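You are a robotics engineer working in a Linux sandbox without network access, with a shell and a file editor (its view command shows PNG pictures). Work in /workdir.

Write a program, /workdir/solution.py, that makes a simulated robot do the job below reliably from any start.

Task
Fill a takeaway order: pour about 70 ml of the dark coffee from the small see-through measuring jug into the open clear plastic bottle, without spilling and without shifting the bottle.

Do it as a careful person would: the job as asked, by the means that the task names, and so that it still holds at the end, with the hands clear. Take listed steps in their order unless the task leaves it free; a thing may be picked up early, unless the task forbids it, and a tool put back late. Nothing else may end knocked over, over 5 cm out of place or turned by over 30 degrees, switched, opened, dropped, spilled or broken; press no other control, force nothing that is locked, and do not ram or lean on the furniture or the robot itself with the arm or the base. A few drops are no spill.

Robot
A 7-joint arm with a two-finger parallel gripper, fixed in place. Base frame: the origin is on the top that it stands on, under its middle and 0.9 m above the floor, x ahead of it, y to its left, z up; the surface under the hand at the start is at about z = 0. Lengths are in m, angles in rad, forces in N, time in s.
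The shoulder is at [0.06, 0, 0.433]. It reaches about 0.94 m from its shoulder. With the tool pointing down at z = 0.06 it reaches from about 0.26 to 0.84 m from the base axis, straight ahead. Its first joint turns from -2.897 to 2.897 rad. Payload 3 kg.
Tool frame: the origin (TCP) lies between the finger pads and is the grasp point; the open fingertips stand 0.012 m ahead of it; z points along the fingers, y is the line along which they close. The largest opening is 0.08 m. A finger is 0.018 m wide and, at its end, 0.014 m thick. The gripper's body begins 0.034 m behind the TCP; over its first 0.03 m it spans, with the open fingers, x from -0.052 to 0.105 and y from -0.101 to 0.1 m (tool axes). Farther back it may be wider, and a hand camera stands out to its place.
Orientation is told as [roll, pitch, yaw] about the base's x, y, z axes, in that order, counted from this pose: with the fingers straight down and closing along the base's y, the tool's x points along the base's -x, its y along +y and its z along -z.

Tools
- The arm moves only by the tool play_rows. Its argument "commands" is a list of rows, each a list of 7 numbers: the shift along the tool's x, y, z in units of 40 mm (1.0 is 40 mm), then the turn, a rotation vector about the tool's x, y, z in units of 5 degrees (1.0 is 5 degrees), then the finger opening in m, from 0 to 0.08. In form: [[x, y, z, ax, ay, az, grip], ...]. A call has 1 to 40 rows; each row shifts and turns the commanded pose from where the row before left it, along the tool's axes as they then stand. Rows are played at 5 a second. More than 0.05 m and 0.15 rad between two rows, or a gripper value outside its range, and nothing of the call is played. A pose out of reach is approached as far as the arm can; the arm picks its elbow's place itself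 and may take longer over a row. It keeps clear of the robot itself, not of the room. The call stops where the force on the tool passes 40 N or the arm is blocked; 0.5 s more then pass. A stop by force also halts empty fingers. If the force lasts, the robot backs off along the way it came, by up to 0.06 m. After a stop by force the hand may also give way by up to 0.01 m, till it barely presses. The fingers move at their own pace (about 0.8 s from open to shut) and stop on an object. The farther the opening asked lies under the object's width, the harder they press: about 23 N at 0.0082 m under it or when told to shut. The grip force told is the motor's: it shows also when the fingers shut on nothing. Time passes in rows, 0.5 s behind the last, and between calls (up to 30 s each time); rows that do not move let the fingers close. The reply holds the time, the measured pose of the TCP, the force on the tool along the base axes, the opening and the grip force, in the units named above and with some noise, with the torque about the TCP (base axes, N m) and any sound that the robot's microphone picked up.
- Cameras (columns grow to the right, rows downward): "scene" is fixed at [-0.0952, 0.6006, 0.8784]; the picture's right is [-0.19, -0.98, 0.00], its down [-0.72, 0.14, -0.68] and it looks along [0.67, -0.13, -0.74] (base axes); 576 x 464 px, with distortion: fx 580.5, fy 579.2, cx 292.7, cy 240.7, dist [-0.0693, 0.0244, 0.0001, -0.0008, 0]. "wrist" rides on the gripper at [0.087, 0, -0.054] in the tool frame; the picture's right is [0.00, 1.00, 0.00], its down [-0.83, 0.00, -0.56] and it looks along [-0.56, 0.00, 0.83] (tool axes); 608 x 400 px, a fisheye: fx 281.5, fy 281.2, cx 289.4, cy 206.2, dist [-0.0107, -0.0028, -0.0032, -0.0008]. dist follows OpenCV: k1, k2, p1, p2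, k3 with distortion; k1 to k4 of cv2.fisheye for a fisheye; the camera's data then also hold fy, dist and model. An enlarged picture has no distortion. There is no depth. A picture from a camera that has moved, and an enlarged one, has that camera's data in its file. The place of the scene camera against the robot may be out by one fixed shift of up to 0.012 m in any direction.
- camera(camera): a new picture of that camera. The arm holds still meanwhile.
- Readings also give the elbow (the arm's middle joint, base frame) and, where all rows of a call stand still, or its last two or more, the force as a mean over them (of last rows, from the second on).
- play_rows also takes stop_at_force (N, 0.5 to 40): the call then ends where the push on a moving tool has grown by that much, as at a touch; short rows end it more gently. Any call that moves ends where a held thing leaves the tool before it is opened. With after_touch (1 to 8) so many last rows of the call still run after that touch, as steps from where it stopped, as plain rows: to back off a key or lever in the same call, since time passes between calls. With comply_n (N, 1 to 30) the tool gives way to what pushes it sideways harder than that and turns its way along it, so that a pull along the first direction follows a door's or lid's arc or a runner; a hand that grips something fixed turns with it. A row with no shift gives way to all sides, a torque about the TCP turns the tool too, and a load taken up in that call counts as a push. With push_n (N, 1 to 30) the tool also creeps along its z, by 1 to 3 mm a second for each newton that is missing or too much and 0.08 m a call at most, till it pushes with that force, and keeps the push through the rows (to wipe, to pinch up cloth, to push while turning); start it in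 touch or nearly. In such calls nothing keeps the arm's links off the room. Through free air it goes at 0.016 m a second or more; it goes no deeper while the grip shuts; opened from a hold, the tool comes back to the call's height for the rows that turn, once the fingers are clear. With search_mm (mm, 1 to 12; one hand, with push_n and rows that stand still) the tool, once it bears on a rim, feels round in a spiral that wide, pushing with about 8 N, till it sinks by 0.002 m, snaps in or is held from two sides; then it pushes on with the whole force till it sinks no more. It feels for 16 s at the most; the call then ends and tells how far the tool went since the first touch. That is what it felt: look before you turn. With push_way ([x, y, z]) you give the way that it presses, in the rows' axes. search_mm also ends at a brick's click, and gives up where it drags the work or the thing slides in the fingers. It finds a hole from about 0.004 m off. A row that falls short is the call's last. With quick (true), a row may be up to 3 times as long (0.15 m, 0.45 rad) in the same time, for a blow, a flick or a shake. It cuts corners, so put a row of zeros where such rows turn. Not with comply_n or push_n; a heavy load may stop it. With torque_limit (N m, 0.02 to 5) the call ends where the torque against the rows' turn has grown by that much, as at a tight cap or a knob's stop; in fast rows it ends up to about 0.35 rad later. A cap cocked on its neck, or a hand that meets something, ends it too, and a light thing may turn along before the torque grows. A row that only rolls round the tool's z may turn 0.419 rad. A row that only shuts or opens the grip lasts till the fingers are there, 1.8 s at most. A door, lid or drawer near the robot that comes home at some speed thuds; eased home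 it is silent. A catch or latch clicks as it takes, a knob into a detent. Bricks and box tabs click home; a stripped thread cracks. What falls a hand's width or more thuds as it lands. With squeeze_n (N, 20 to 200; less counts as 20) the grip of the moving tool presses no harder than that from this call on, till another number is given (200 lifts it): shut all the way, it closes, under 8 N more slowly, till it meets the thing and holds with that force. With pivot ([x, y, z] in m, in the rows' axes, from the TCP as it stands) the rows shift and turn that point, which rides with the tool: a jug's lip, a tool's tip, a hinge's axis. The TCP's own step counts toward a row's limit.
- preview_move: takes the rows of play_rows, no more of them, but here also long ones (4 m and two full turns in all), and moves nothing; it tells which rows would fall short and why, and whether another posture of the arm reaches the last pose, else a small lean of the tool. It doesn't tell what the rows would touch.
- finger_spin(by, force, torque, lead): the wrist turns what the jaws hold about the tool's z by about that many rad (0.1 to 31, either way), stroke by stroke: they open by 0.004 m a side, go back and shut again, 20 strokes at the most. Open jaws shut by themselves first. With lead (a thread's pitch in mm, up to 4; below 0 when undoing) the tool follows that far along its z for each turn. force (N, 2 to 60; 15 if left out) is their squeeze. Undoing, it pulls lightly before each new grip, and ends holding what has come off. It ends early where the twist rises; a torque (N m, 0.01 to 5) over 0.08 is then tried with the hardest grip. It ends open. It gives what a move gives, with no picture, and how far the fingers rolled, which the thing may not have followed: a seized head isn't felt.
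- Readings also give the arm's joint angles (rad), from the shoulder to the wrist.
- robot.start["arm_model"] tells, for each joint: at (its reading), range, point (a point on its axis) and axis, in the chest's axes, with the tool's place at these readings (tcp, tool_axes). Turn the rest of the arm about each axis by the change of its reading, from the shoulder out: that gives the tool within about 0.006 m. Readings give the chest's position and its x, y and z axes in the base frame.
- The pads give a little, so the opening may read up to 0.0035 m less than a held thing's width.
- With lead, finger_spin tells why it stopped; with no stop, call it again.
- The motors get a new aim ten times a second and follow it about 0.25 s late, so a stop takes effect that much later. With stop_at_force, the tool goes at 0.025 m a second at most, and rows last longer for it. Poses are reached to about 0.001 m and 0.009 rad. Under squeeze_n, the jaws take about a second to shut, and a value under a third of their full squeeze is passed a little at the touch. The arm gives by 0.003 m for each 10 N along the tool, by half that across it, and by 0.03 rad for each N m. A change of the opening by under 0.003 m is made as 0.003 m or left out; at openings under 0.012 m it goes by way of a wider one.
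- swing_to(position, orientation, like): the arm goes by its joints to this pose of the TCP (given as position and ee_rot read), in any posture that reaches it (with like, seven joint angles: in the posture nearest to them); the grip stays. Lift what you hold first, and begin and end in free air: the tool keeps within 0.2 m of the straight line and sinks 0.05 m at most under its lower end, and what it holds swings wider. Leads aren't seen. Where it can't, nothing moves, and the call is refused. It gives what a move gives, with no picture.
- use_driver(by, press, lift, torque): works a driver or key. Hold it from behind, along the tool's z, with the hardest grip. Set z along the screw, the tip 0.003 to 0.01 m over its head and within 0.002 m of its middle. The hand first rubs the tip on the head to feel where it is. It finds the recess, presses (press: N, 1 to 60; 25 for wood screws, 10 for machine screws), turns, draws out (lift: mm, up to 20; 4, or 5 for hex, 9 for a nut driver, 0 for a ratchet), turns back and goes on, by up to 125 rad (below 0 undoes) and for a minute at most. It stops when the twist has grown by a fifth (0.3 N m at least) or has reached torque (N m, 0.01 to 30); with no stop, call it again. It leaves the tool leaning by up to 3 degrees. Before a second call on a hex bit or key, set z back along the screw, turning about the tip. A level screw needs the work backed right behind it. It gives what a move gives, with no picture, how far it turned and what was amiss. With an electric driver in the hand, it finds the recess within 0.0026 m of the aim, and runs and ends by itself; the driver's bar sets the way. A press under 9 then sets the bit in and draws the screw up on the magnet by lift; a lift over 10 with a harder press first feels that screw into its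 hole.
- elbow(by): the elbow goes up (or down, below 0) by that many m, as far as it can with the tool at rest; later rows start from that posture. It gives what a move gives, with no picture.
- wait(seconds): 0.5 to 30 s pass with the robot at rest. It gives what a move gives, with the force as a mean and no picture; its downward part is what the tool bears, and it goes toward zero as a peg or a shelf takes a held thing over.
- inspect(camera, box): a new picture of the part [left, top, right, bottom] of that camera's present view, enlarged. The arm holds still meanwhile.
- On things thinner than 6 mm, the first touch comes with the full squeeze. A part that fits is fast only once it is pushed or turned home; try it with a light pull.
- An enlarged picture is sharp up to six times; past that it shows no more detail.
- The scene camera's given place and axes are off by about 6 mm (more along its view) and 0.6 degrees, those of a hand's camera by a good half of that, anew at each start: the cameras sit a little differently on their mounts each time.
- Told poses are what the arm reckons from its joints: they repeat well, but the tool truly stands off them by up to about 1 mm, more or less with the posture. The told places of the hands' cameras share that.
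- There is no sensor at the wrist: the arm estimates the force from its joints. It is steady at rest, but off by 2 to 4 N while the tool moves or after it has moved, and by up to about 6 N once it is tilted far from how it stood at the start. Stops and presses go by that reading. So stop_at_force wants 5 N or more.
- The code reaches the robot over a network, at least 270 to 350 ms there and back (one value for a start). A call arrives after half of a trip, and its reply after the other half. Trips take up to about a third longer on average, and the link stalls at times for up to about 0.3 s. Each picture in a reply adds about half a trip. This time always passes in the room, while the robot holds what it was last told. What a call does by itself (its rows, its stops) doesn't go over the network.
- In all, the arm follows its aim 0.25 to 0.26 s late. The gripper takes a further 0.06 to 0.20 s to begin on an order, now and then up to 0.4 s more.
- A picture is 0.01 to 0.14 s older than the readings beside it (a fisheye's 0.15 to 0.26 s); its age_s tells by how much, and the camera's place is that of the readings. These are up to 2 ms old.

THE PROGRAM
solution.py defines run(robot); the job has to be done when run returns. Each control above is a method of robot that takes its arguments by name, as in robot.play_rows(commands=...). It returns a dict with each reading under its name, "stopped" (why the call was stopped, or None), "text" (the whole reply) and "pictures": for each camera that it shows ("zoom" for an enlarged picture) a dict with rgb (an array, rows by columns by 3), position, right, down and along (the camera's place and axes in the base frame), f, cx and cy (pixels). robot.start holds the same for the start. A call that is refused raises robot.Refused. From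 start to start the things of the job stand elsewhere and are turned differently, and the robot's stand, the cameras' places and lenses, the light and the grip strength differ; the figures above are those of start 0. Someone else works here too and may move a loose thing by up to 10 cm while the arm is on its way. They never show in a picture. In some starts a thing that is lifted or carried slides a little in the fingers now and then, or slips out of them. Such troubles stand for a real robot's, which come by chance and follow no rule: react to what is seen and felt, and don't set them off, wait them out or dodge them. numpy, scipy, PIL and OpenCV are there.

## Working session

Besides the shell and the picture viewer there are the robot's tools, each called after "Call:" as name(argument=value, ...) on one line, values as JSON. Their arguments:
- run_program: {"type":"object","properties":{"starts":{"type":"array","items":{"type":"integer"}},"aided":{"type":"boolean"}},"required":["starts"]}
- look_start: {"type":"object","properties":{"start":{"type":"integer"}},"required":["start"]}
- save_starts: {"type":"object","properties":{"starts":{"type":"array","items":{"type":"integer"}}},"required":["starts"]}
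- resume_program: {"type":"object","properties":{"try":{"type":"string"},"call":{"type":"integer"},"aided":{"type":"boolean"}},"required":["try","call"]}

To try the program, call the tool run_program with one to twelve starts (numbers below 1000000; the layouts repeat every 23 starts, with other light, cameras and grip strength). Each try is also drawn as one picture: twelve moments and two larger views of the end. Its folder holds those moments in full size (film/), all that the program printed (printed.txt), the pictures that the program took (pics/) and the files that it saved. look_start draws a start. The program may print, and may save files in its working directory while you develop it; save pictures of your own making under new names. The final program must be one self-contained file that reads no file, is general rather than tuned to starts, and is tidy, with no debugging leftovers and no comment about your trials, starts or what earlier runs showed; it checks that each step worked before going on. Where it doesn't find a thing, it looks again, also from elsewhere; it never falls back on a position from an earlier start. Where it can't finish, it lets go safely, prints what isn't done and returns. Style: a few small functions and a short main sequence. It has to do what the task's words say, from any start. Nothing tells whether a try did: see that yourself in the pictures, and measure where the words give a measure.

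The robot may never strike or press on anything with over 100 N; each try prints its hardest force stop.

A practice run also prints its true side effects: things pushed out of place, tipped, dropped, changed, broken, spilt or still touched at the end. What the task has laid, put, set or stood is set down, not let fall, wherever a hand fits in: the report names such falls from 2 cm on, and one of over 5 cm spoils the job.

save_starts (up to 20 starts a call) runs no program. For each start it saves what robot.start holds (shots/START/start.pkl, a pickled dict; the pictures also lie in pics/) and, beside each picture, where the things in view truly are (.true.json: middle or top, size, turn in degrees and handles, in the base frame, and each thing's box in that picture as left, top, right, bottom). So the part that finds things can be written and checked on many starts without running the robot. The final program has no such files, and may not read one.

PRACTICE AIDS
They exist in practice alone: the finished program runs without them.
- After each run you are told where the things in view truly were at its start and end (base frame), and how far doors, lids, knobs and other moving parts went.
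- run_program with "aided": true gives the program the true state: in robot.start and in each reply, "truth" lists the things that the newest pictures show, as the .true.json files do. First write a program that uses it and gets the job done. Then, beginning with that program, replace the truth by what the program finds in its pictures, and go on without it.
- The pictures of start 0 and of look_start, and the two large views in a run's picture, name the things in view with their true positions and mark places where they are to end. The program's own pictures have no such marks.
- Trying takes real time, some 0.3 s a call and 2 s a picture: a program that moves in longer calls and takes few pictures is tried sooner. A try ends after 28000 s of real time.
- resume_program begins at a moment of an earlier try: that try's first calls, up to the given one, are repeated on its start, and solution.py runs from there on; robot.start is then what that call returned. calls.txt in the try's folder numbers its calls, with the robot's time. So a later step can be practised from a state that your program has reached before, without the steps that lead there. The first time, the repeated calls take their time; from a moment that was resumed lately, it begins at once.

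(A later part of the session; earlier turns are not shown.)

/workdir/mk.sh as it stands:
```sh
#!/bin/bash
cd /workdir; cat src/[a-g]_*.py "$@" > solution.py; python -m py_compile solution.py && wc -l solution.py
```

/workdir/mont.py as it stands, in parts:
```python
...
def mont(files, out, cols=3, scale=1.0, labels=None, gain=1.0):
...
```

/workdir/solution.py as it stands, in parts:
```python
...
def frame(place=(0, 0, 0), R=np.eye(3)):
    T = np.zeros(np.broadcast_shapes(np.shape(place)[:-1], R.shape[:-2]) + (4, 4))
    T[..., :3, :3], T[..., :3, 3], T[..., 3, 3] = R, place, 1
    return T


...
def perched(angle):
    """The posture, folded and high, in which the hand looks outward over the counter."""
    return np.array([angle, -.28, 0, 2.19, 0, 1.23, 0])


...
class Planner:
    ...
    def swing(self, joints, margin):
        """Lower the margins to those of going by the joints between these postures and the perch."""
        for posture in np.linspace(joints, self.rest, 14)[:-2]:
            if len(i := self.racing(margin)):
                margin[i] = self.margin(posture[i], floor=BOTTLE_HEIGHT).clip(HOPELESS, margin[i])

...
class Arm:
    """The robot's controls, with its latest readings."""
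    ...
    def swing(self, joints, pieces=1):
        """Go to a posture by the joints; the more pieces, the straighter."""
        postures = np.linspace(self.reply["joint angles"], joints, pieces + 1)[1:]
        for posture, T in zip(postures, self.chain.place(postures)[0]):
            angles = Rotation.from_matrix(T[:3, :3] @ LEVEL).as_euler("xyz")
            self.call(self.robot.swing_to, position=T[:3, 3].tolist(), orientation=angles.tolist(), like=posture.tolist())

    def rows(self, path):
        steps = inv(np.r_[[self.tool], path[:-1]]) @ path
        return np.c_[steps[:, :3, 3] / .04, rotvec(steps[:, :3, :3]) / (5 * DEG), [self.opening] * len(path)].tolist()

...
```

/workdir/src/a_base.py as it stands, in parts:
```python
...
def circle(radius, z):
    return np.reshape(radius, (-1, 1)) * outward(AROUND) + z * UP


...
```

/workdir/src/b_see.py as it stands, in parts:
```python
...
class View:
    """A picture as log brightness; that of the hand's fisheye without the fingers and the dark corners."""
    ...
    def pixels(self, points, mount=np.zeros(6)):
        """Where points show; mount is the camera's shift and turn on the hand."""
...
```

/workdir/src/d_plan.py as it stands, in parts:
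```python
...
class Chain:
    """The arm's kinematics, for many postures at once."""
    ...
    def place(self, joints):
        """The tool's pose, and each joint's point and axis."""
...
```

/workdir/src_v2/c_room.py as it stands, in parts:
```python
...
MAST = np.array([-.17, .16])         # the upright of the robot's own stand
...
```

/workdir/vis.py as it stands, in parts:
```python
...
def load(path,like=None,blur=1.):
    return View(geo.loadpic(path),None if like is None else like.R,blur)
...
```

View /workdir/runs/009_start10/film.png

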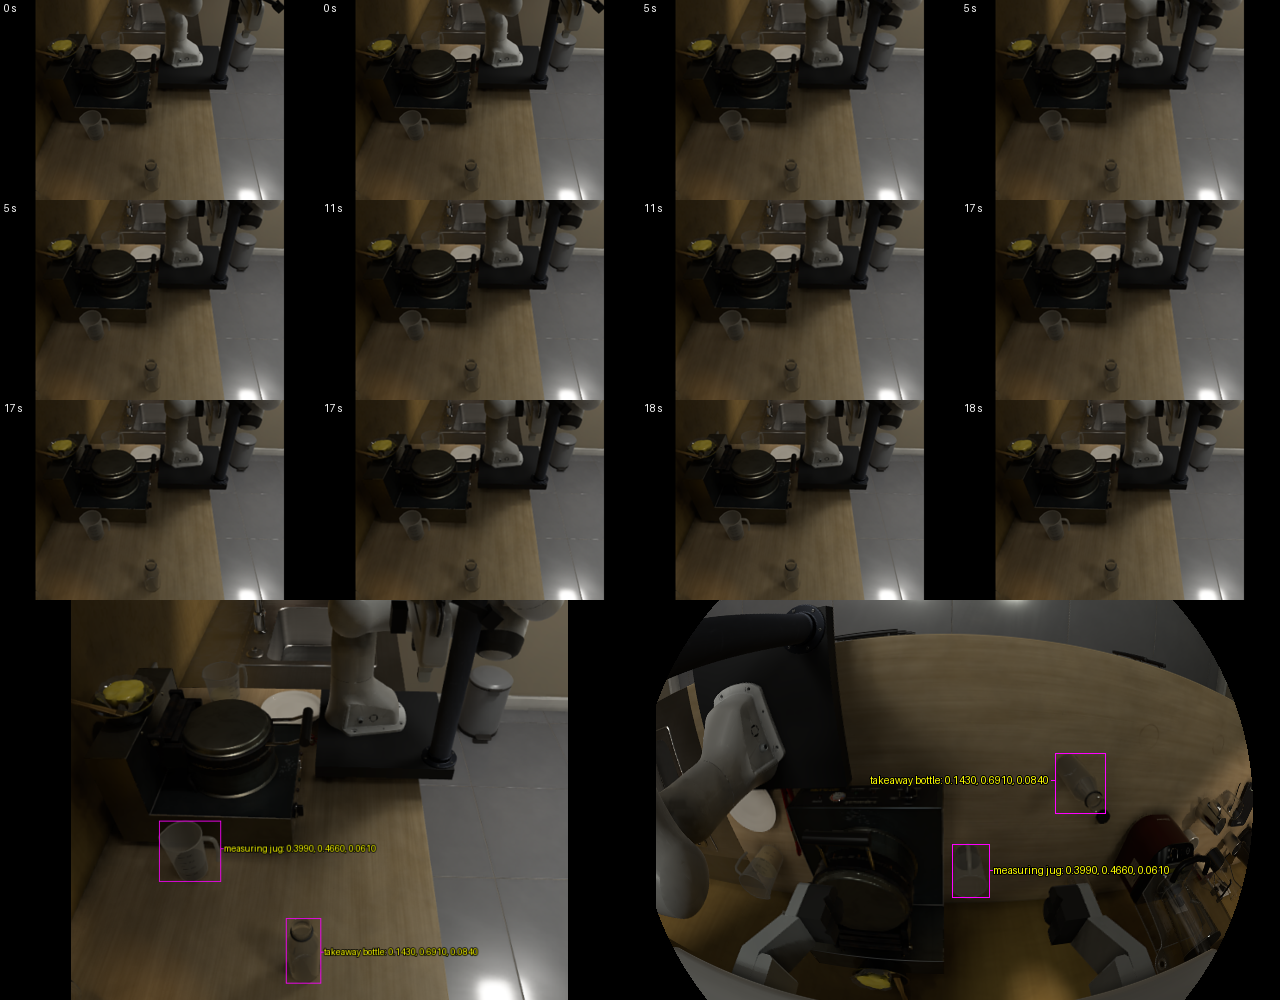

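```bash
cd /workdir; cat > x_mast.py <<'EOF'
def run(robot):
    arm=Arm(robot); np.set_printoptions(precision=3,suppress=True,linewidth=200)
    def short(t): return ' | '.join(l for l in t.split('\n') if not l.startswith(('force','torque','grip','finger','chest','time','ee_rot')))[:330]
    def tryswing(tag):
        for a in (.3,.9):
            try: arm.swing(perched(a)); print(tag,'swing ok',a); return True
            except Trouble as t: print(tag,'swing',a,str(t)[:80])
    for d in ([1,0,0],[0,1,0],[0,0,1],[0,0,-1],[1,1,0],[1,-1,0],[0,-1,0]):
        path=frame(np.linspace(.03,.24,8)[:,None]*np.array(d)/norm(d))@arm.tool
        print(d,short(robot.preview_move(commands=arm.rows(path))))
    q=np.array(arm.reply['joint angles'])
    for dq in ([-.15,0,0,0,0,0,0],[0,.15,0,0,0,0,0],[0,0,-.15,0,0,0,0],[-.5,0,0,0,0,0,0]):
        try: arm.swing(q+dq); print(dq,'ok',arm.reply['joint angles']); break
        except Trouble as t: print(dq,str(t)[:80])
    if tryswing('after small'): return
    for k in range(4):
        arm.reply=robot.play_rows(commands=arm.rows(frame(np.linspace(.02,.08,4)[:,None]*[1,0,0])@arm.tool)); print(short(arm.reply['text']))
        if tryswing(k): return
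EOF
cp solution.py /tmp/sol_keep.py; ./mk.sh x_mast.py
```

```text
994 solution.py
```

Call:
run_program(starts=[10], aided=true)

```text
start 10: the program crashed; ended at 0 s after 1 calls; force stops 0; side effects: none; picture: runs/028_start10/film.png
truly, at the start (base frame, m): measuring jug middle [0.399, 0.466, 0.061], turned -177.0 degrees; takeaway bottle middle [0.143, 0.691, 0.084], turned 136.0 degrees
truly, at the end (base frame, m): measuring jug middle [0.399, 0.466, 0.061], turned -177.0 degrees; takeaway bottle middle [0.143, 0.691, 0.084], turned 136.0 degrees
Traceback (most recent call last):
  File "solution.py", line 986, in run
    print(d,short(robot.preview_move(commands=arm.rows(path))))
            ~~~~~^^^^^^^^^^^^^^^^^^^^^^^^^^^^^^^^^^^^^^^^^^^^^
  File "solution.py", line 979, in short
    def short(t): return ' | '.join(l for l in t.split('\n') if not l.startswith(('force','torque','grip','finger','chest','time','ee_rot')))[:330]
                                               ^^^^^^^
AttributeError: 'dict' object has no attribute 'split'
```

```bash
cd /workdir; python - <<'EOF'
import pickle,glob
for d in sorted(glob.glob('runs/02[3-7]*')):
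    for e in pickle.load(open(d+'/log.pkl','rb')):
        if e[0]=='call' and e[1]=='preview_move': print(d[5:],str(e[2])[:420])
EOF
sed -i 's/robot.preview_move(commands=arm.rows(path)))/robot.preview_move(commands=arm.rows(path))["text"])/' x_mast.py; ./mk.sh x_mast.py
```

```text
023_start73 {'stopped': None, 'text': 'every row is in reach', 'every row is in reach': ''}
024_start200 {'stopped': None, 'text': 'every row is in reach', 'every row is in reach': ''}
024_start200 {'stopped': None, 'text': 'every row is in reach', 'every row is in reach': ''}
024_start200 {'stopped': None, 'text': 'every row is in reach', 'every row is in reach': ''}
024_start200 {'stopped': None, 'text': 'every row is in reach', 'every row is in reach': ''}
024_start200 {'stopped': None, 'text': 'every row is in reach', 'every row is in reach': ''}
024_start201 {'stopped': None, 'text': 'every row is in reach', 'every row is in reach': ''}
024_start201 {'stopped': None, 'text': 'every row is in reach', 'every row is in reach': ''}
025_start210 {'stopped': None, 'text': 'every row is in reach', 'every row is in reach': ''}
025_start210 {'stopped': None, 'text': 'every row is in reach', 'every row is in reach': ''}
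025_start210 {'stopped': None, 'text': 'every row is in reach', 'every row is in reach': ''}
025_start210 {'stopped': None, 'text': 'every row is in reach', 'every row is in reach': ''}
025_start210 {'stopped': None, 'text': 'every row is in reach', 'every row is in reach': ''}
026_start213 {'stopped': None, 'text': 'every row is in reach', 'every row is in reach': ''}
027_start233 {'stopped': None, 'text': 'every row is in reach', 'every row is in reach': ''}
027_start233 {'stopped': None, 'text': 'every row is in reach', 'every row is in reach': ''}
027_start233 {'stopped': None, 'text': 'every row is in reach', 'every row is in reach': ''}
027_start233 {'stopped': None, 'text': 'every row is in reach', 'every row is in reach': ''}
027_start233 {'stopped': None, 'text': 'every row is in reach', 'every row is in reach': ''}
027_start236 {'stopped': None, 'text': 'every row is in reach', 'every row is in reach': ''}
027_start236 {'stopped': None, 'text': 'every row is in reach', 'every row is in reach': ''}
027_start236 {'stopped': None, 'text': 'every row is in reach', 'every row is in reach': ''}
027_start236 {'stopped': None, 'text': 'every row is in reach', 'every row is in reach': ''}
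027_start236 {'stopped': None, 'text': 'every row is in reach', 'every row is in reach': ''}
994 solution.py
```

Call:
run_program(starts=[10], aided=true)

```text
start 10: the program ran to its end; ended at 14 s after 25 calls; force stops 0; side effects: none; picture: runs/029_start10/film.png
truly, at the start (base frame, m): measuring jug middle [0.399, 0.466, 0.061], turned -177.0 degrees; takeaway bottle middle [0.143, 0.691, 0.084], turned 136.0 degrees
truly, at the end (base frame, m): measuring jug middle [0.399, 0.466, 0.061], turned -177.0 degrees; takeaway bottle middle [0.143, 0.691, 0.084], turned 136.0 degrees
fall short: row 2, 3, 4, 5, 6, 7, 8 (row 2: the arm would meet the robot's body; short by 0.009 m and 0.0 rad; no clear posture reaches the last pose from here)
[-0.15, 0, 0, 0, 0, 0, 0] a move was refused: it found no way there; nothing moved
[0, 0.15, 0, 0, 0, 0, 0] a move was refused: it found no way there; nothing moved
[0, 0, -0.15, 0, 0, 0, 0] a move was refused: it found no way there; nothing moved
[-0.5, 0, 0, 0, 0, 0, 0] a move was refused: it found no way there; nothing moved
after small swing 0.3 a move was refused: it found no way there; nothing moved
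after small swing 0.9 a move was refused: it found no way there; nothing moved
position: [-0.0688, 0.3864, 0.5089] | joint angles: [0.126, -1.545, 0.88, 2.222, 1.086, 2.086, 0.908] | elbow: [-0.26, 0.0239, 0.4941] | out of reach, approached as far as the arm can: row 4 (row 4: the arm would meet the robot's body; short by 0.01 m and 0.0 rad) | joints allow a turn about the tool's z of: [1.222, 0.0]
0 swing 0.3 a move was refused: it found no way there; nothing moved
0 swing 0.9 a move was refused: it found no way there; nothing moved
position: [-0.0477, 0.3864, 0.5084] | joint angles: [-0.075, -1.723, 0.791, 2.217, 1.169, 2.272, 0.763] | elbow: [-0.2559, 0.083, 0.443] | out of reach, approached as far as the arm can: row 2 (row 2: the arm would meet the robot's body; short by 0.019 m and 0.0 rad) | joints allow a turn about the tool's z of: [1.222, 0.0]
1 swing 0.3 a move was refused: it found no way there; nothing moved
1 swing 0.9 a move was refused: it found no way there; nothing moved
position: [-0.0479, 0.3864, 0.5084] | joint angles: [-0.075, -1.723, 0.791, 2.217, 1.169, 2.272, 0.764] | elbow: [-0.2559, 0.083, 0.443] | out of reach, approached as far as the arm can: row 1 (row 1: the arm would meet the robot's body; short by 0.02 m and 0.0 rad) | joints allow a turn about the tool's z of: [1.222, 0.0]
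2 swing 0.3 a move was refused: it found no way there; nothing moved
2 swing 0.9 a move was refused: it found no way there; nothing moved
position: [-0.0479, 0.3864, 0.5084] | joint angles: [-0.075, -1.723, 0.791, 2.217, 1.169, 2.272, 0.764] | elbow: [-0.2559, 0.083, 0.443] | out of reach, approached as far as the arm can: row 1 (row 1: the arm would meet the robot's body; short by 0.02 m and 0.0 rad) | joints allow a turn about the tool's z of: [1.222, 0.0]
3 swing 0.3 a move was refused: it found no way there; nothing moved
3 swing 0.9 a move was refused: it found no way there; nothing moved
```

```bash
cd /workdir; cat runs/029_start10/printed.txt | head -8; python - <<'EOF'
from lib import *
ims=[];lab=[]
for s in (10,35,12,34,20,15,17,6):
    st=pickle.load(open(f'shots/{s}/start.pkl','rb')); ch=Chain(st); T,P,A=ch.place(np.array([st['joint angles']])); print(s,P[0,[2,3,5]].round(2).tolist())
    for c in ('scene','wrist'):
        pic=st['pictures'][c]; v=View(pic); im=(255*(pic['rgb']/255)**.6).astype(np.uint8).copy()
        for z in np.arange(0,1.2,.05):
            p=np.r_[MAST,z]
            if (p-v.place)@v.axes[2]>.05: cv2.circle(im,tuple(int(a) for a in v.pixels(p)),2,(255,0,0),-1)
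        if s in (10,35,20,15): ims.append(im); lab.append(str(s))
mont(ims,'viz/a.png',4,scale=.8,labels=lab)
EOF
```

```text
[1, 0, 0] would fall short: row 3, 4, 5, 6, 7, 8 (row 3: the arm would meet the robot's body; short by 0.02 m and 0.0 rad; another posture of the arm reaches the last pose)
[0, 1, 0] would fall short: row 6, 7, 8 (row 6: the arm would meet the robot's body; short by 0.024 m and 0.0 rad; another posture of the arm reaches the last pose)
[0, 0, 1] would fall short: row 6, 7, 8 (row 6: the arm would meet the robot's body; short by 0.02 m and 0.0 rad; no clear posture reaches the last pose from here; it does with the tool turned by [0.0, -0.262, 0.0] rad about the base axes)
[0, 0, -1] every row is in reach
[1, 1, 0] would fall short: row 6, 7, 8 (row 6: the arm would meet the robot's body; short by 0.022 m and 0.0 rad; another posture of the arm reaches the last pose)
[1, -1, 0] would fall short: row 6, 7, 8 (row 6: the arm would meet the robot's body; short by 0.016 m and 0.0 rad; another posture of the arm reaches the last pose)
[0, -1, 0] would fall short: row 2, 3, 4, 5, 6, 7, 8 (row 2: the arm would meet the robot's body; short by 0.009 m and 0.0 rad; no clear posture reaches the last pose from here)
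[-0.15, 0, 0, 0, 0, 0, 0] a move was refused: it found no way there; nothing moved
10 [[-0.11, -0.16, 0.65], [-0.13, -0.09, 0.68], [-0.15, 0.3, 0.72]]
35 [[-0.15, 0.05, 0.66], [-0.1, 0.11, 0.7], [0.25, 0.29, 0.68]]
12 [[0.05, -0.05, 0.75], [0.1, 0.02, 0.76], [0.31, 0.33, 0.63]]
34 [[0.02, -0.1, 0.73], [0.06, -0.05, 0.76], [0.3, 0.27, 0.7]]
20 [[0.03, -0.05, 0.74], [0.0, 0.03, 0.75], [-0.1, 0.39, 0.61]]
15 [[0.0, -0.08, 0.73], [-0.0, 0.0, 0.75], [0.01, 0.37, 0.61]]
17 [[-0.02, -0.11, 0.72], [-0.03, -0.04, 0.75], [-0.02, 0.35, 0.67]]
6 [[0.02, -0.07, 0.74], [0.01, 0.01, 0.76], [0.0, 0.39, 0.66]]
```

View /workdir/viz/a.png

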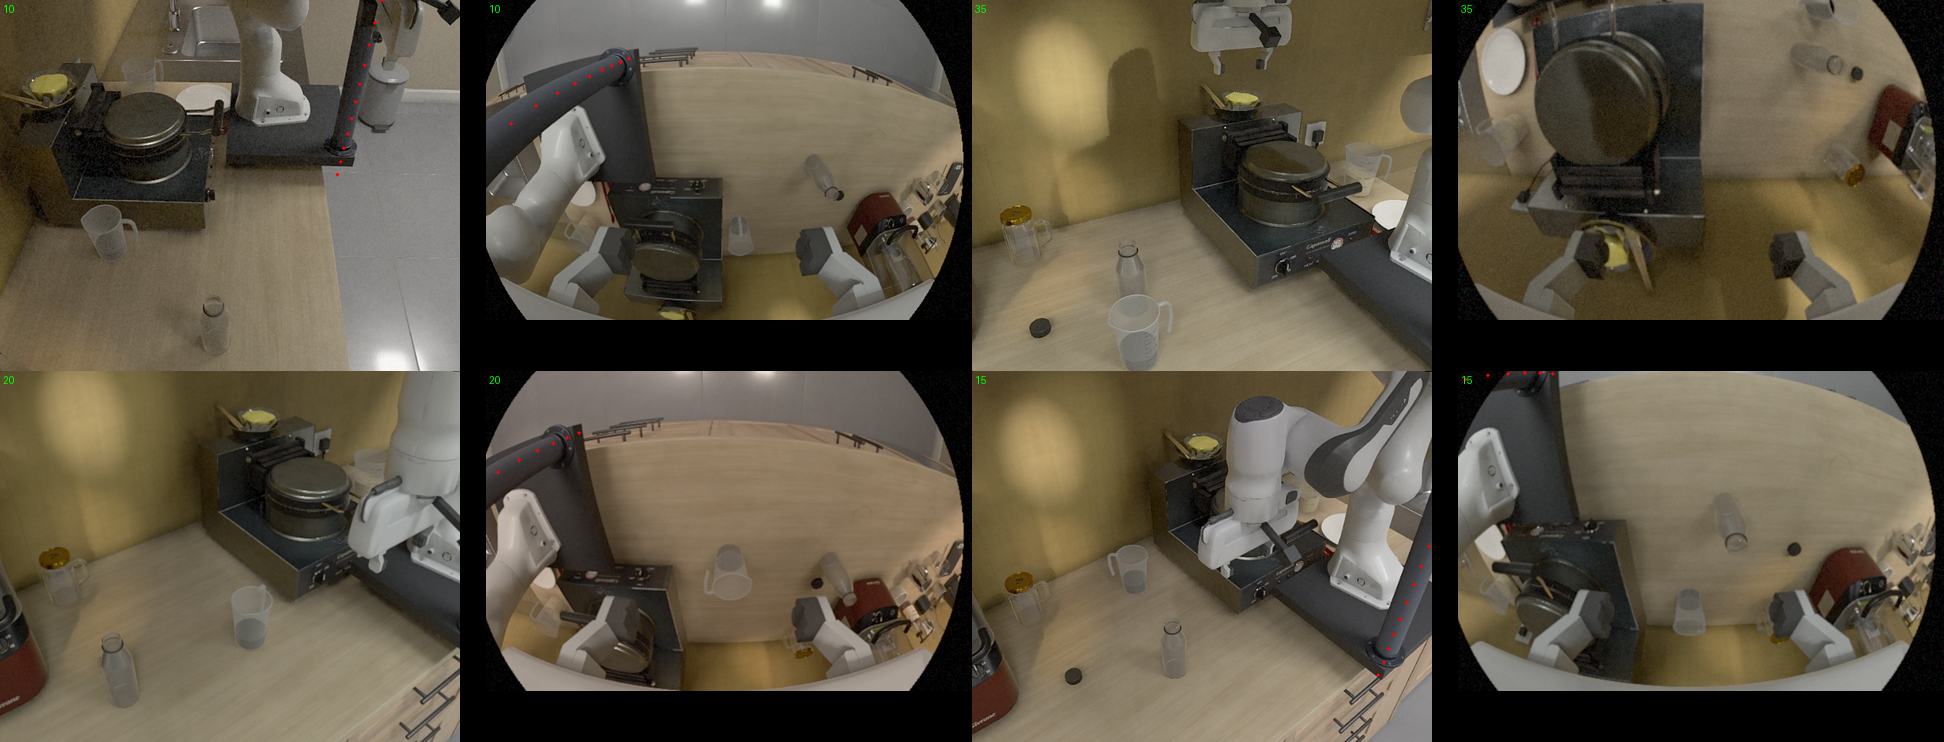

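```bash
cd /workdir; python - <<'EOF'
from lib import *
def tri(obs):
    def res(p): return np.concatenate([v.pixels(p)-u for v,u in obs])
    r=least_squares(res,[-.1,.2,.05]); return r.x,r.fun
st=pickle.load(open('shots/10/start.pkl','rb')); a=View(st['pictures']['scene']); b=View(st['pictures']['wrist'])
print(a.place,b.place,tri([(a,[426,190]),(b,[174,81])]))
st=pickle.load(open('shots/20/start.pkl','rb')); b=View(st['pictures']['wrist'])
for z in (.03,.05,.08): print(z,least_squares(lambda p:b.pixels(np.r_[p,z])-[(562-486)/.8,(445-371)/.8],[-.1,.2]).x)
st=pickle.load(open('shots/15/start.pkl','rb')); b=View(st['pictures']['scene'])
for z in (.03,.05,.08): print(z,least_squares(lambda p:b.pixels(np.r_[p,z])-[(1385-972)/.8,(658-371)/.8],[-.1,.2]).x)
ims=[]
for s in range(40):
    st=pickle.load(open(f'shots/{s}/start.pkl','rb'))
    for c in ('scene','wrist'):
        pic=st['pictures'][c]; v=View(pic); u=v.pixels(np.r_[MAST,.05])
        if (np.r_[MAST,.05]-v.place)@v.axes[2]>.05 and (u>20).all() and (u<np.array(v.image.shape[1::-1])-20).all():
            im=(255*(pic['rgb']/255)**.6).astype(np.uint8).copy()
            for z in np.arange(0,1.2,.05):
                p=np.r_[MAST,z]
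                if (p-v.place)@v.axes[2]>.05: cv2.circle(im,tuple(int(a) for a in v.pixels(p)),2,(255,0,0),-1)
            ims.append((im,str(s)))
print(len(ims)); mont([i for i,_ in ims][:20],'viz/a.png',5,scale=.62,labels=[l for _,l in ims][:20])
EOF
```

```text
[0.089 1.06  0.868] [-0.226  0.386  0.562] (array([-0.163,  0.188,  0.103]), array([ 3.548,  2.936, -1.719,  3.295]))
0.03 [-0.155  0.126]
0.05 [-0.157  0.142]
0.08 [-0.16   0.166]
0.03 [-0.158  0.13 ]
0.05 [-0.164  0.147]
0.08 [-0.173  0.173]
12
```

View /workdir/viz/a.png

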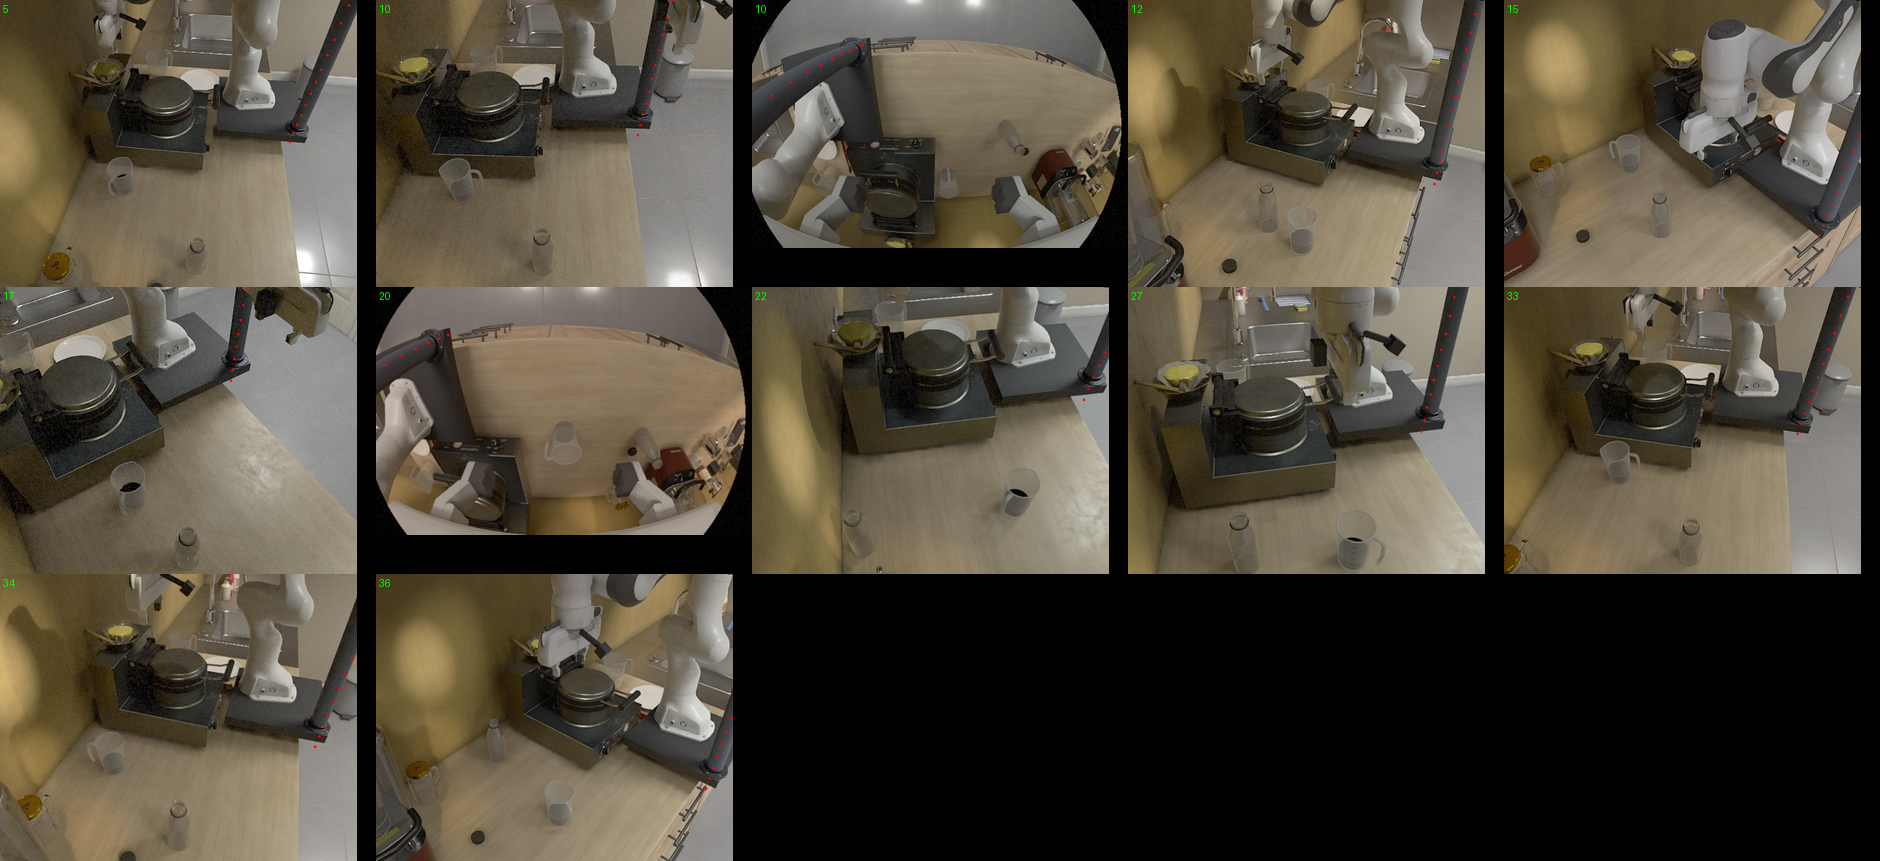

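```bash
cd /workdir; ls; wc -l src/*.py; cat mk.sh; cp -r src src_v3
```

```text
F.pkl
H.pkl
IN.pkl
R.pkl
R2.pkl
S.pkl
VV.pkl
X.pkl
__pycache__
core.py
data.py
data2.py
det.py
det2.py
dev.py
devlib.py
exp.py
find.py
fit.py
geo.py
jugm.py
kin.py
lay.py
lib.py
meas.py
mk.sh
mont.py
o1.txt
o2.txt
pics
plan0.py
plan1.py
replay.py
room.py
rs.py
rs2.py
rs3.py
runs
shape0.npy
shape0.py
shots
showlog.py
solution.py
src
src_v1
src_v2
start0
summ.py
t1.py
t_hand.py
t_hard.py
t_held.py
t_held2.py
t_held3.py
t_hook.py
t_in.py
t_in2.py
t_lost.py
t_neck.py
t_plan.py
t_room.py
t_run.py
t_see.py
t_see2.py
t_sg.py
t_sight.py
t_stage.py
t_tab.py
t_why.py
t_wn.py
tp.py
tp2.py
tp3.py
tp4.py
tp5.py
trueroom.py
v_arm.py
v_arm2.py
v_bot.py
v_held.py
v_lay.py
v_n.py
vis.py
viz
x1.py
x_guard.py
x_lift.py
x_log.py
x_mast.py
x_model.py
x_nopour.py
  119 src/a_base.py
  184 src/b_see.py
   75 src/c_room.py
  234 src/d_plan.py
   80 src/e_arm.py
  252 src/f_job.py
   32 src/g_run.py
  976 total
#!/bin/bash
cd /workdir; cat src/[a-g]_*.py "$@" > solution.py; python -m py_compile solution.py && wc -l solution.py
```

```bash
cd /workdir; cat src/a_base.py src/e_arm.py src/g_run.py
```

```text
"""Pour about 70 ml of coffee from the measuring jug into the bottle, and put the jug back.

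Poses are 4 x 4 frames. A key is the short form (x, y, z, yaw, tilt) of a pose, whose yaw
may run past a full turn. The jug's frame stands under its middle, with x towards the spout.
"""
from contextlib import suppress
from dataclasses import dataclass, replace

import cv2
import numpy as np
from numpy.linalg import inv, norm
from scipy import ndimage as ndi
from scipy.optimize import least_squares
from scipy.spatial.transform import Rotation
from scipy.stats import qmc

DEG = np.pi / 180
UP = np.array([0, 0, 1.])
SHOULDER = np.array([.06, 0, 0])
RANDOM = np.random.default_rng(0)


class Trouble(Exception):
    """A step did not work out."""


# ---------------------------------------------------------------- frames

def turn(vector):
    vector = np.asarray(vector, float)
    return Rotation.from_rotvec(vector.reshape(-1, 3)).as_matrix().reshape(*vector.shape, 3)


def rotvec(R):
    return Rotation.from_matrix(R.reshape(-1, 3, 3)).as_rotvec().reshape(R.shape[:-1])


def frame(place=(0, 0, 0), R=np.eye(3)):
    T = np.zeros(np.broadcast_shapes(np.shape(place)[:-1], R.shape[:-2]) + (4, 4))
    T[..., :3, :3], T[..., :3, 3], T[..., 3, 3] = R, place, 1
    return T


def pose(key):
    key = np.asarray(key, float)
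    return frame(key[..., :3], turn(key[..., 3:4] * UP) @ turn(key[..., 4:] * [0, 1, 0]))


def keys(*parts):
    return np.stack(np.broadcast_arrays(*parts), -1).astype(float)


def between(stops, counts):
    """Keys on straight lines through the stops, with so many steps from each to the next."""
    stops = np.broadcast_arrays(*stops)
    return np.concatenate([np.linspace(a, b, n + 1)[1:] for a, b, n in zip(stops, stops[1:], counts)])


def apply(T, points):
    return points @ T[..., :3, :3].swapaxes(-1, -2) + T[..., None, :3, 3]


def apart(a, b, distance, angle):
    """Whether two poses differ by more than the distance or the angle."""
    return norm((a - b)[:3, 3]) > distance or norm(rotvec(a[:3, :3].T @ b[:3, :3])) > angle


def wrap(angle):
    return (angle + np.pi) % (2 * np.pi) - np.pi


def outward(angle):
    return keys(np.cos(angle), np.sin(angle), 0)


def bearing(place):
    return np.arctan2(place[1], place[0] - SHOULDER[0])


DOWN = np.diag([1., -1, -1, 1])      # turns a key's frame into that of a tool pointing down
LEVEL = np.diag([-1., 1, -1])        # the tool's axes when ee_rot reads zero

# ---------------------------------------------------------------- shapes of the things

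AROUND = np.arange(-180, 180, 3) * DEG
JUG_HEIGHT, BOTTLE_HEIGHT = .1212, .168


def circle(radius, z):
    return np.reshape(radius, (-1, 1)) * outward(AROUND) + z * UP


def jug_wall(angle, z):
    """Points of the jug's inner wall, which bulges into the spout."""
    spout = .0045 * np.exp(-(angle / .236) ** 2) * np.clip((z - .095) / .026, 0, 1) ** 2
    radius = .0318 + .08 * z + spout
    return keys(radius * np.cos(angle), radius * np.sin(angle), z)


RIM = jug_wall(AROUND, JUG_HEIGHT) + circle(.0013, 0)
LIP = RIM[RIM[:, 0].argmax()]
HANDLE = between([(-.047, 0, .113), (-.058, 0, .113), (-.065, 0, .110), (-.0685, 0, .103),
                  (-.0695, 0, .075), (-.068, 0, .06), (-.0645, 0, .04)], [5, 3, 3, 12, 7, 9])
NECK = circle(.0183, .152)           # the ring below the bottle's mouth
PINCH = np.array([-.0675, 0, .099])  # just below the handle's upper bend

_box = qmc.Halton(3, scramble=False).random(60000) * [.1, .1, .119] - [.05, .05, -.002]
INSIDE = _box[norm(_box[:, :2], axis=1) < norm(jug_wall(np.arctan2(_box[:, 1], _box[:, 0]), _box[:, 2])[:, :2], axis=1)]
ML_PER_POINT = 1190 / 60000


def pool(up, level):
    """Outline of the coffee's surface in the jug's frame, where up is against gravity."""
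    z = np.linspace(.002, JUG_HEIGHT, 40)
    heights = np.maximum.accumulate(jug_wall(AROUND[:, None], z) @ up, axis=1)
    edge = jug_wall(AROUND, np.array([np.interp(level, height, z) for height in heights]))
    deepest = jug_wall(np.arctan2(-up[1], -up[0]), z[0])
    share = (level - deepest @ up) / np.maximum((edge - deepest) @ up, 1e-9)
    return deepest + (edge - deepest) * np.minimum(share, 1)[:, None]


# ---------------------------------------------------------------- moving

ROW = np.array([.028, .028, .028, .08, .05])     # a key's mean change in one row, at full pace


class Arm:
    """The robot's controls, with its latest readings."""

    def __init__(self, robot):
        self.robot, self.reply, self.opening, self.has_held = robot, robot.start, .08, False
        self.chain = Chain(robot.start)
        self.wrist_view = View(robot.start["pictures"]["wrist"], self.tool)
        self.scene_view = View(robot.start["pictures"]["scene"])

    @property
    def tool(self):
        return frame(self.reply["position"], Rotation.from_euler("xyz", self.reply["ee_rot"]).as_matrix() @ LEVEL)

    @property
    def holding(self):
        return self.opening == 0 and .002 < self.reply["grip_width"] < .016

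    def call(self, control, **arguments):
        try:
            self.reply = control(**arguments)
        except self.robot.Refused as refusal:
            raise Trouble(f"a move was refused: {refusal}")
        if self.reply["stopped"]:
            raise Trouble(f"a move was stopped: {self.reply['stopped']}")

    def swing(self, joints, pieces=1):
        """Go to a posture by the joints; the more pieces, the straighter."""
        postures = np.linspace(self.reply["joint angles"], joints, pieces + 1)[1:]
        for posture, T in zip(postures, self.chain.place(postures)[0]):
            angles = Rotation.from_matrix(T[:3, :3] @ LEVEL).as_euler("xyz")
            self.call(self.robot.swing_to, position=T[:3, 3].tolist(), orientation=angles.tolist(), like=posture.tolist())

    def rows(self, path):
        steps = inv(np.r_[[self.tool], path[:-1]]) @ path
        return np.c_[steps[:, :3, 3] / .04, rotvec(steps[:, :3, :3]) / (5 * DEG), [self.opening] * len(path)].tolist()

    def move(self, stops, offset=DOWN, pace=1, **options):
        """Ease through keys, of which the first is about where the tool, pose(key) @ offset, is now."""
        length = np.r_[0, np.cumsum(norm(np.diff(stops, axis=0) / ROW, axis=1))]
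        off = inv(pose(stops[0]) @ offset) @ self.tool
        shift, twist = off[:3, 3], rotvec(off[:3, :3])
        count = 3 + int(length[-1] / pace + norm(shift) / .01 + norm(twist) / .04)
        done = (1 - np.cos(np.linspace(0, np.pi, count + 1)[1:, None])) / 2
        path = pose(np.hstack([np.interp(done * length[-1], length, column) for column in np.transpose(stops)]))
        path = path @ offset @ frame((1 - done) * shift, turn((1 - done) * twist))
        rows = self.rows(path)
        for first in range(0, count, 40):
            self.call(self.robot.play_rows, commands=rows[first:first + 40], **options)
        if apart(self.tool, path[-1], .006, .035):
            raise Trouble("the arm fell short of its goal")

    def can_follow(self, path):
        return "would fall short" not in self.robot.preview_move(commands=self.rows(path))

    def fingers(self, opening):
        self.opening = opening
        self.call(self.robot.play_rows, commands=[[0, 0, 0, 0, 0, 0, opening]] * 3)
        self.has_held |= self.holding

    def look(self):
        return View(self.robot.camera(camera="wrist")["pictures"]["wrist"], self.tool)

    def zoom(self, centre, radius, camera="wrist"):
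        view = self.scene_view
        if camera == "wrist":
            view = self.wrist_view
            centre = apply(view.tool @ inv(self.tool), centre[None])[0]
        pixel, half = view.pixels(centre), view.picture["f"] * radius / norm(centre - view.place)
        box = np.clip([pixel - half, pixel + half], 0, view.image.shape[1::-1]).astype(int)
        try:
            return View(self.robot.inspect(camera=camera, box=box.ravel().tolist())["pictures"]["zoom"], self.tool)
        except self.robot.Refused as refusal:
            raise Trouble(f"a close look was refused: {refusal}")


# ---------------------------------------------------------------- the job

def same_place(a, b):
    return norm((a - b)[:2]) < .025 and abs(wrap(a[3] - b[3])) < 15 * DEG


def run(robot):
    arm = Arm(robot)
    planner = Planner(arm.chain, arm.scene_view.place)
    keep = home = None
    undone = "the coffee is not poured"
    for _ in range(12):
        try:
            scene, views = survey(arm)
            here = key_of(scene.jug)
            keep = scene.ml - ORDER if keep is None else keep
            home = home if arm.has_held else here
            poured = scene.ml - keep < NEAR_ENOUGH + 3
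            if poured and same_place(here, home):
                print(f"Poured about {ORDER + keep - scene.ml:.0f} ml; the jug is back in its place.")
                return
            undone = "the jug is not back in its place" if poured else f"{scene.ml - keep:.0f} ml are not poured"
            planner.brief(Room(scene, views), scene, home, keep)
            plan = planner.best(here, home) if poured else planner.towards_pouring(here)
            if plan.margin < LEAST_MARGIN:
                raise Trouble("there is no safe way to handle the jug")
            carry_out(arm, planner, scene, plan, keep)
        except Trouble as trouble:
            print(f"Looking again, since {trouble}.")
    print(f"Not done: {undone}.")
```

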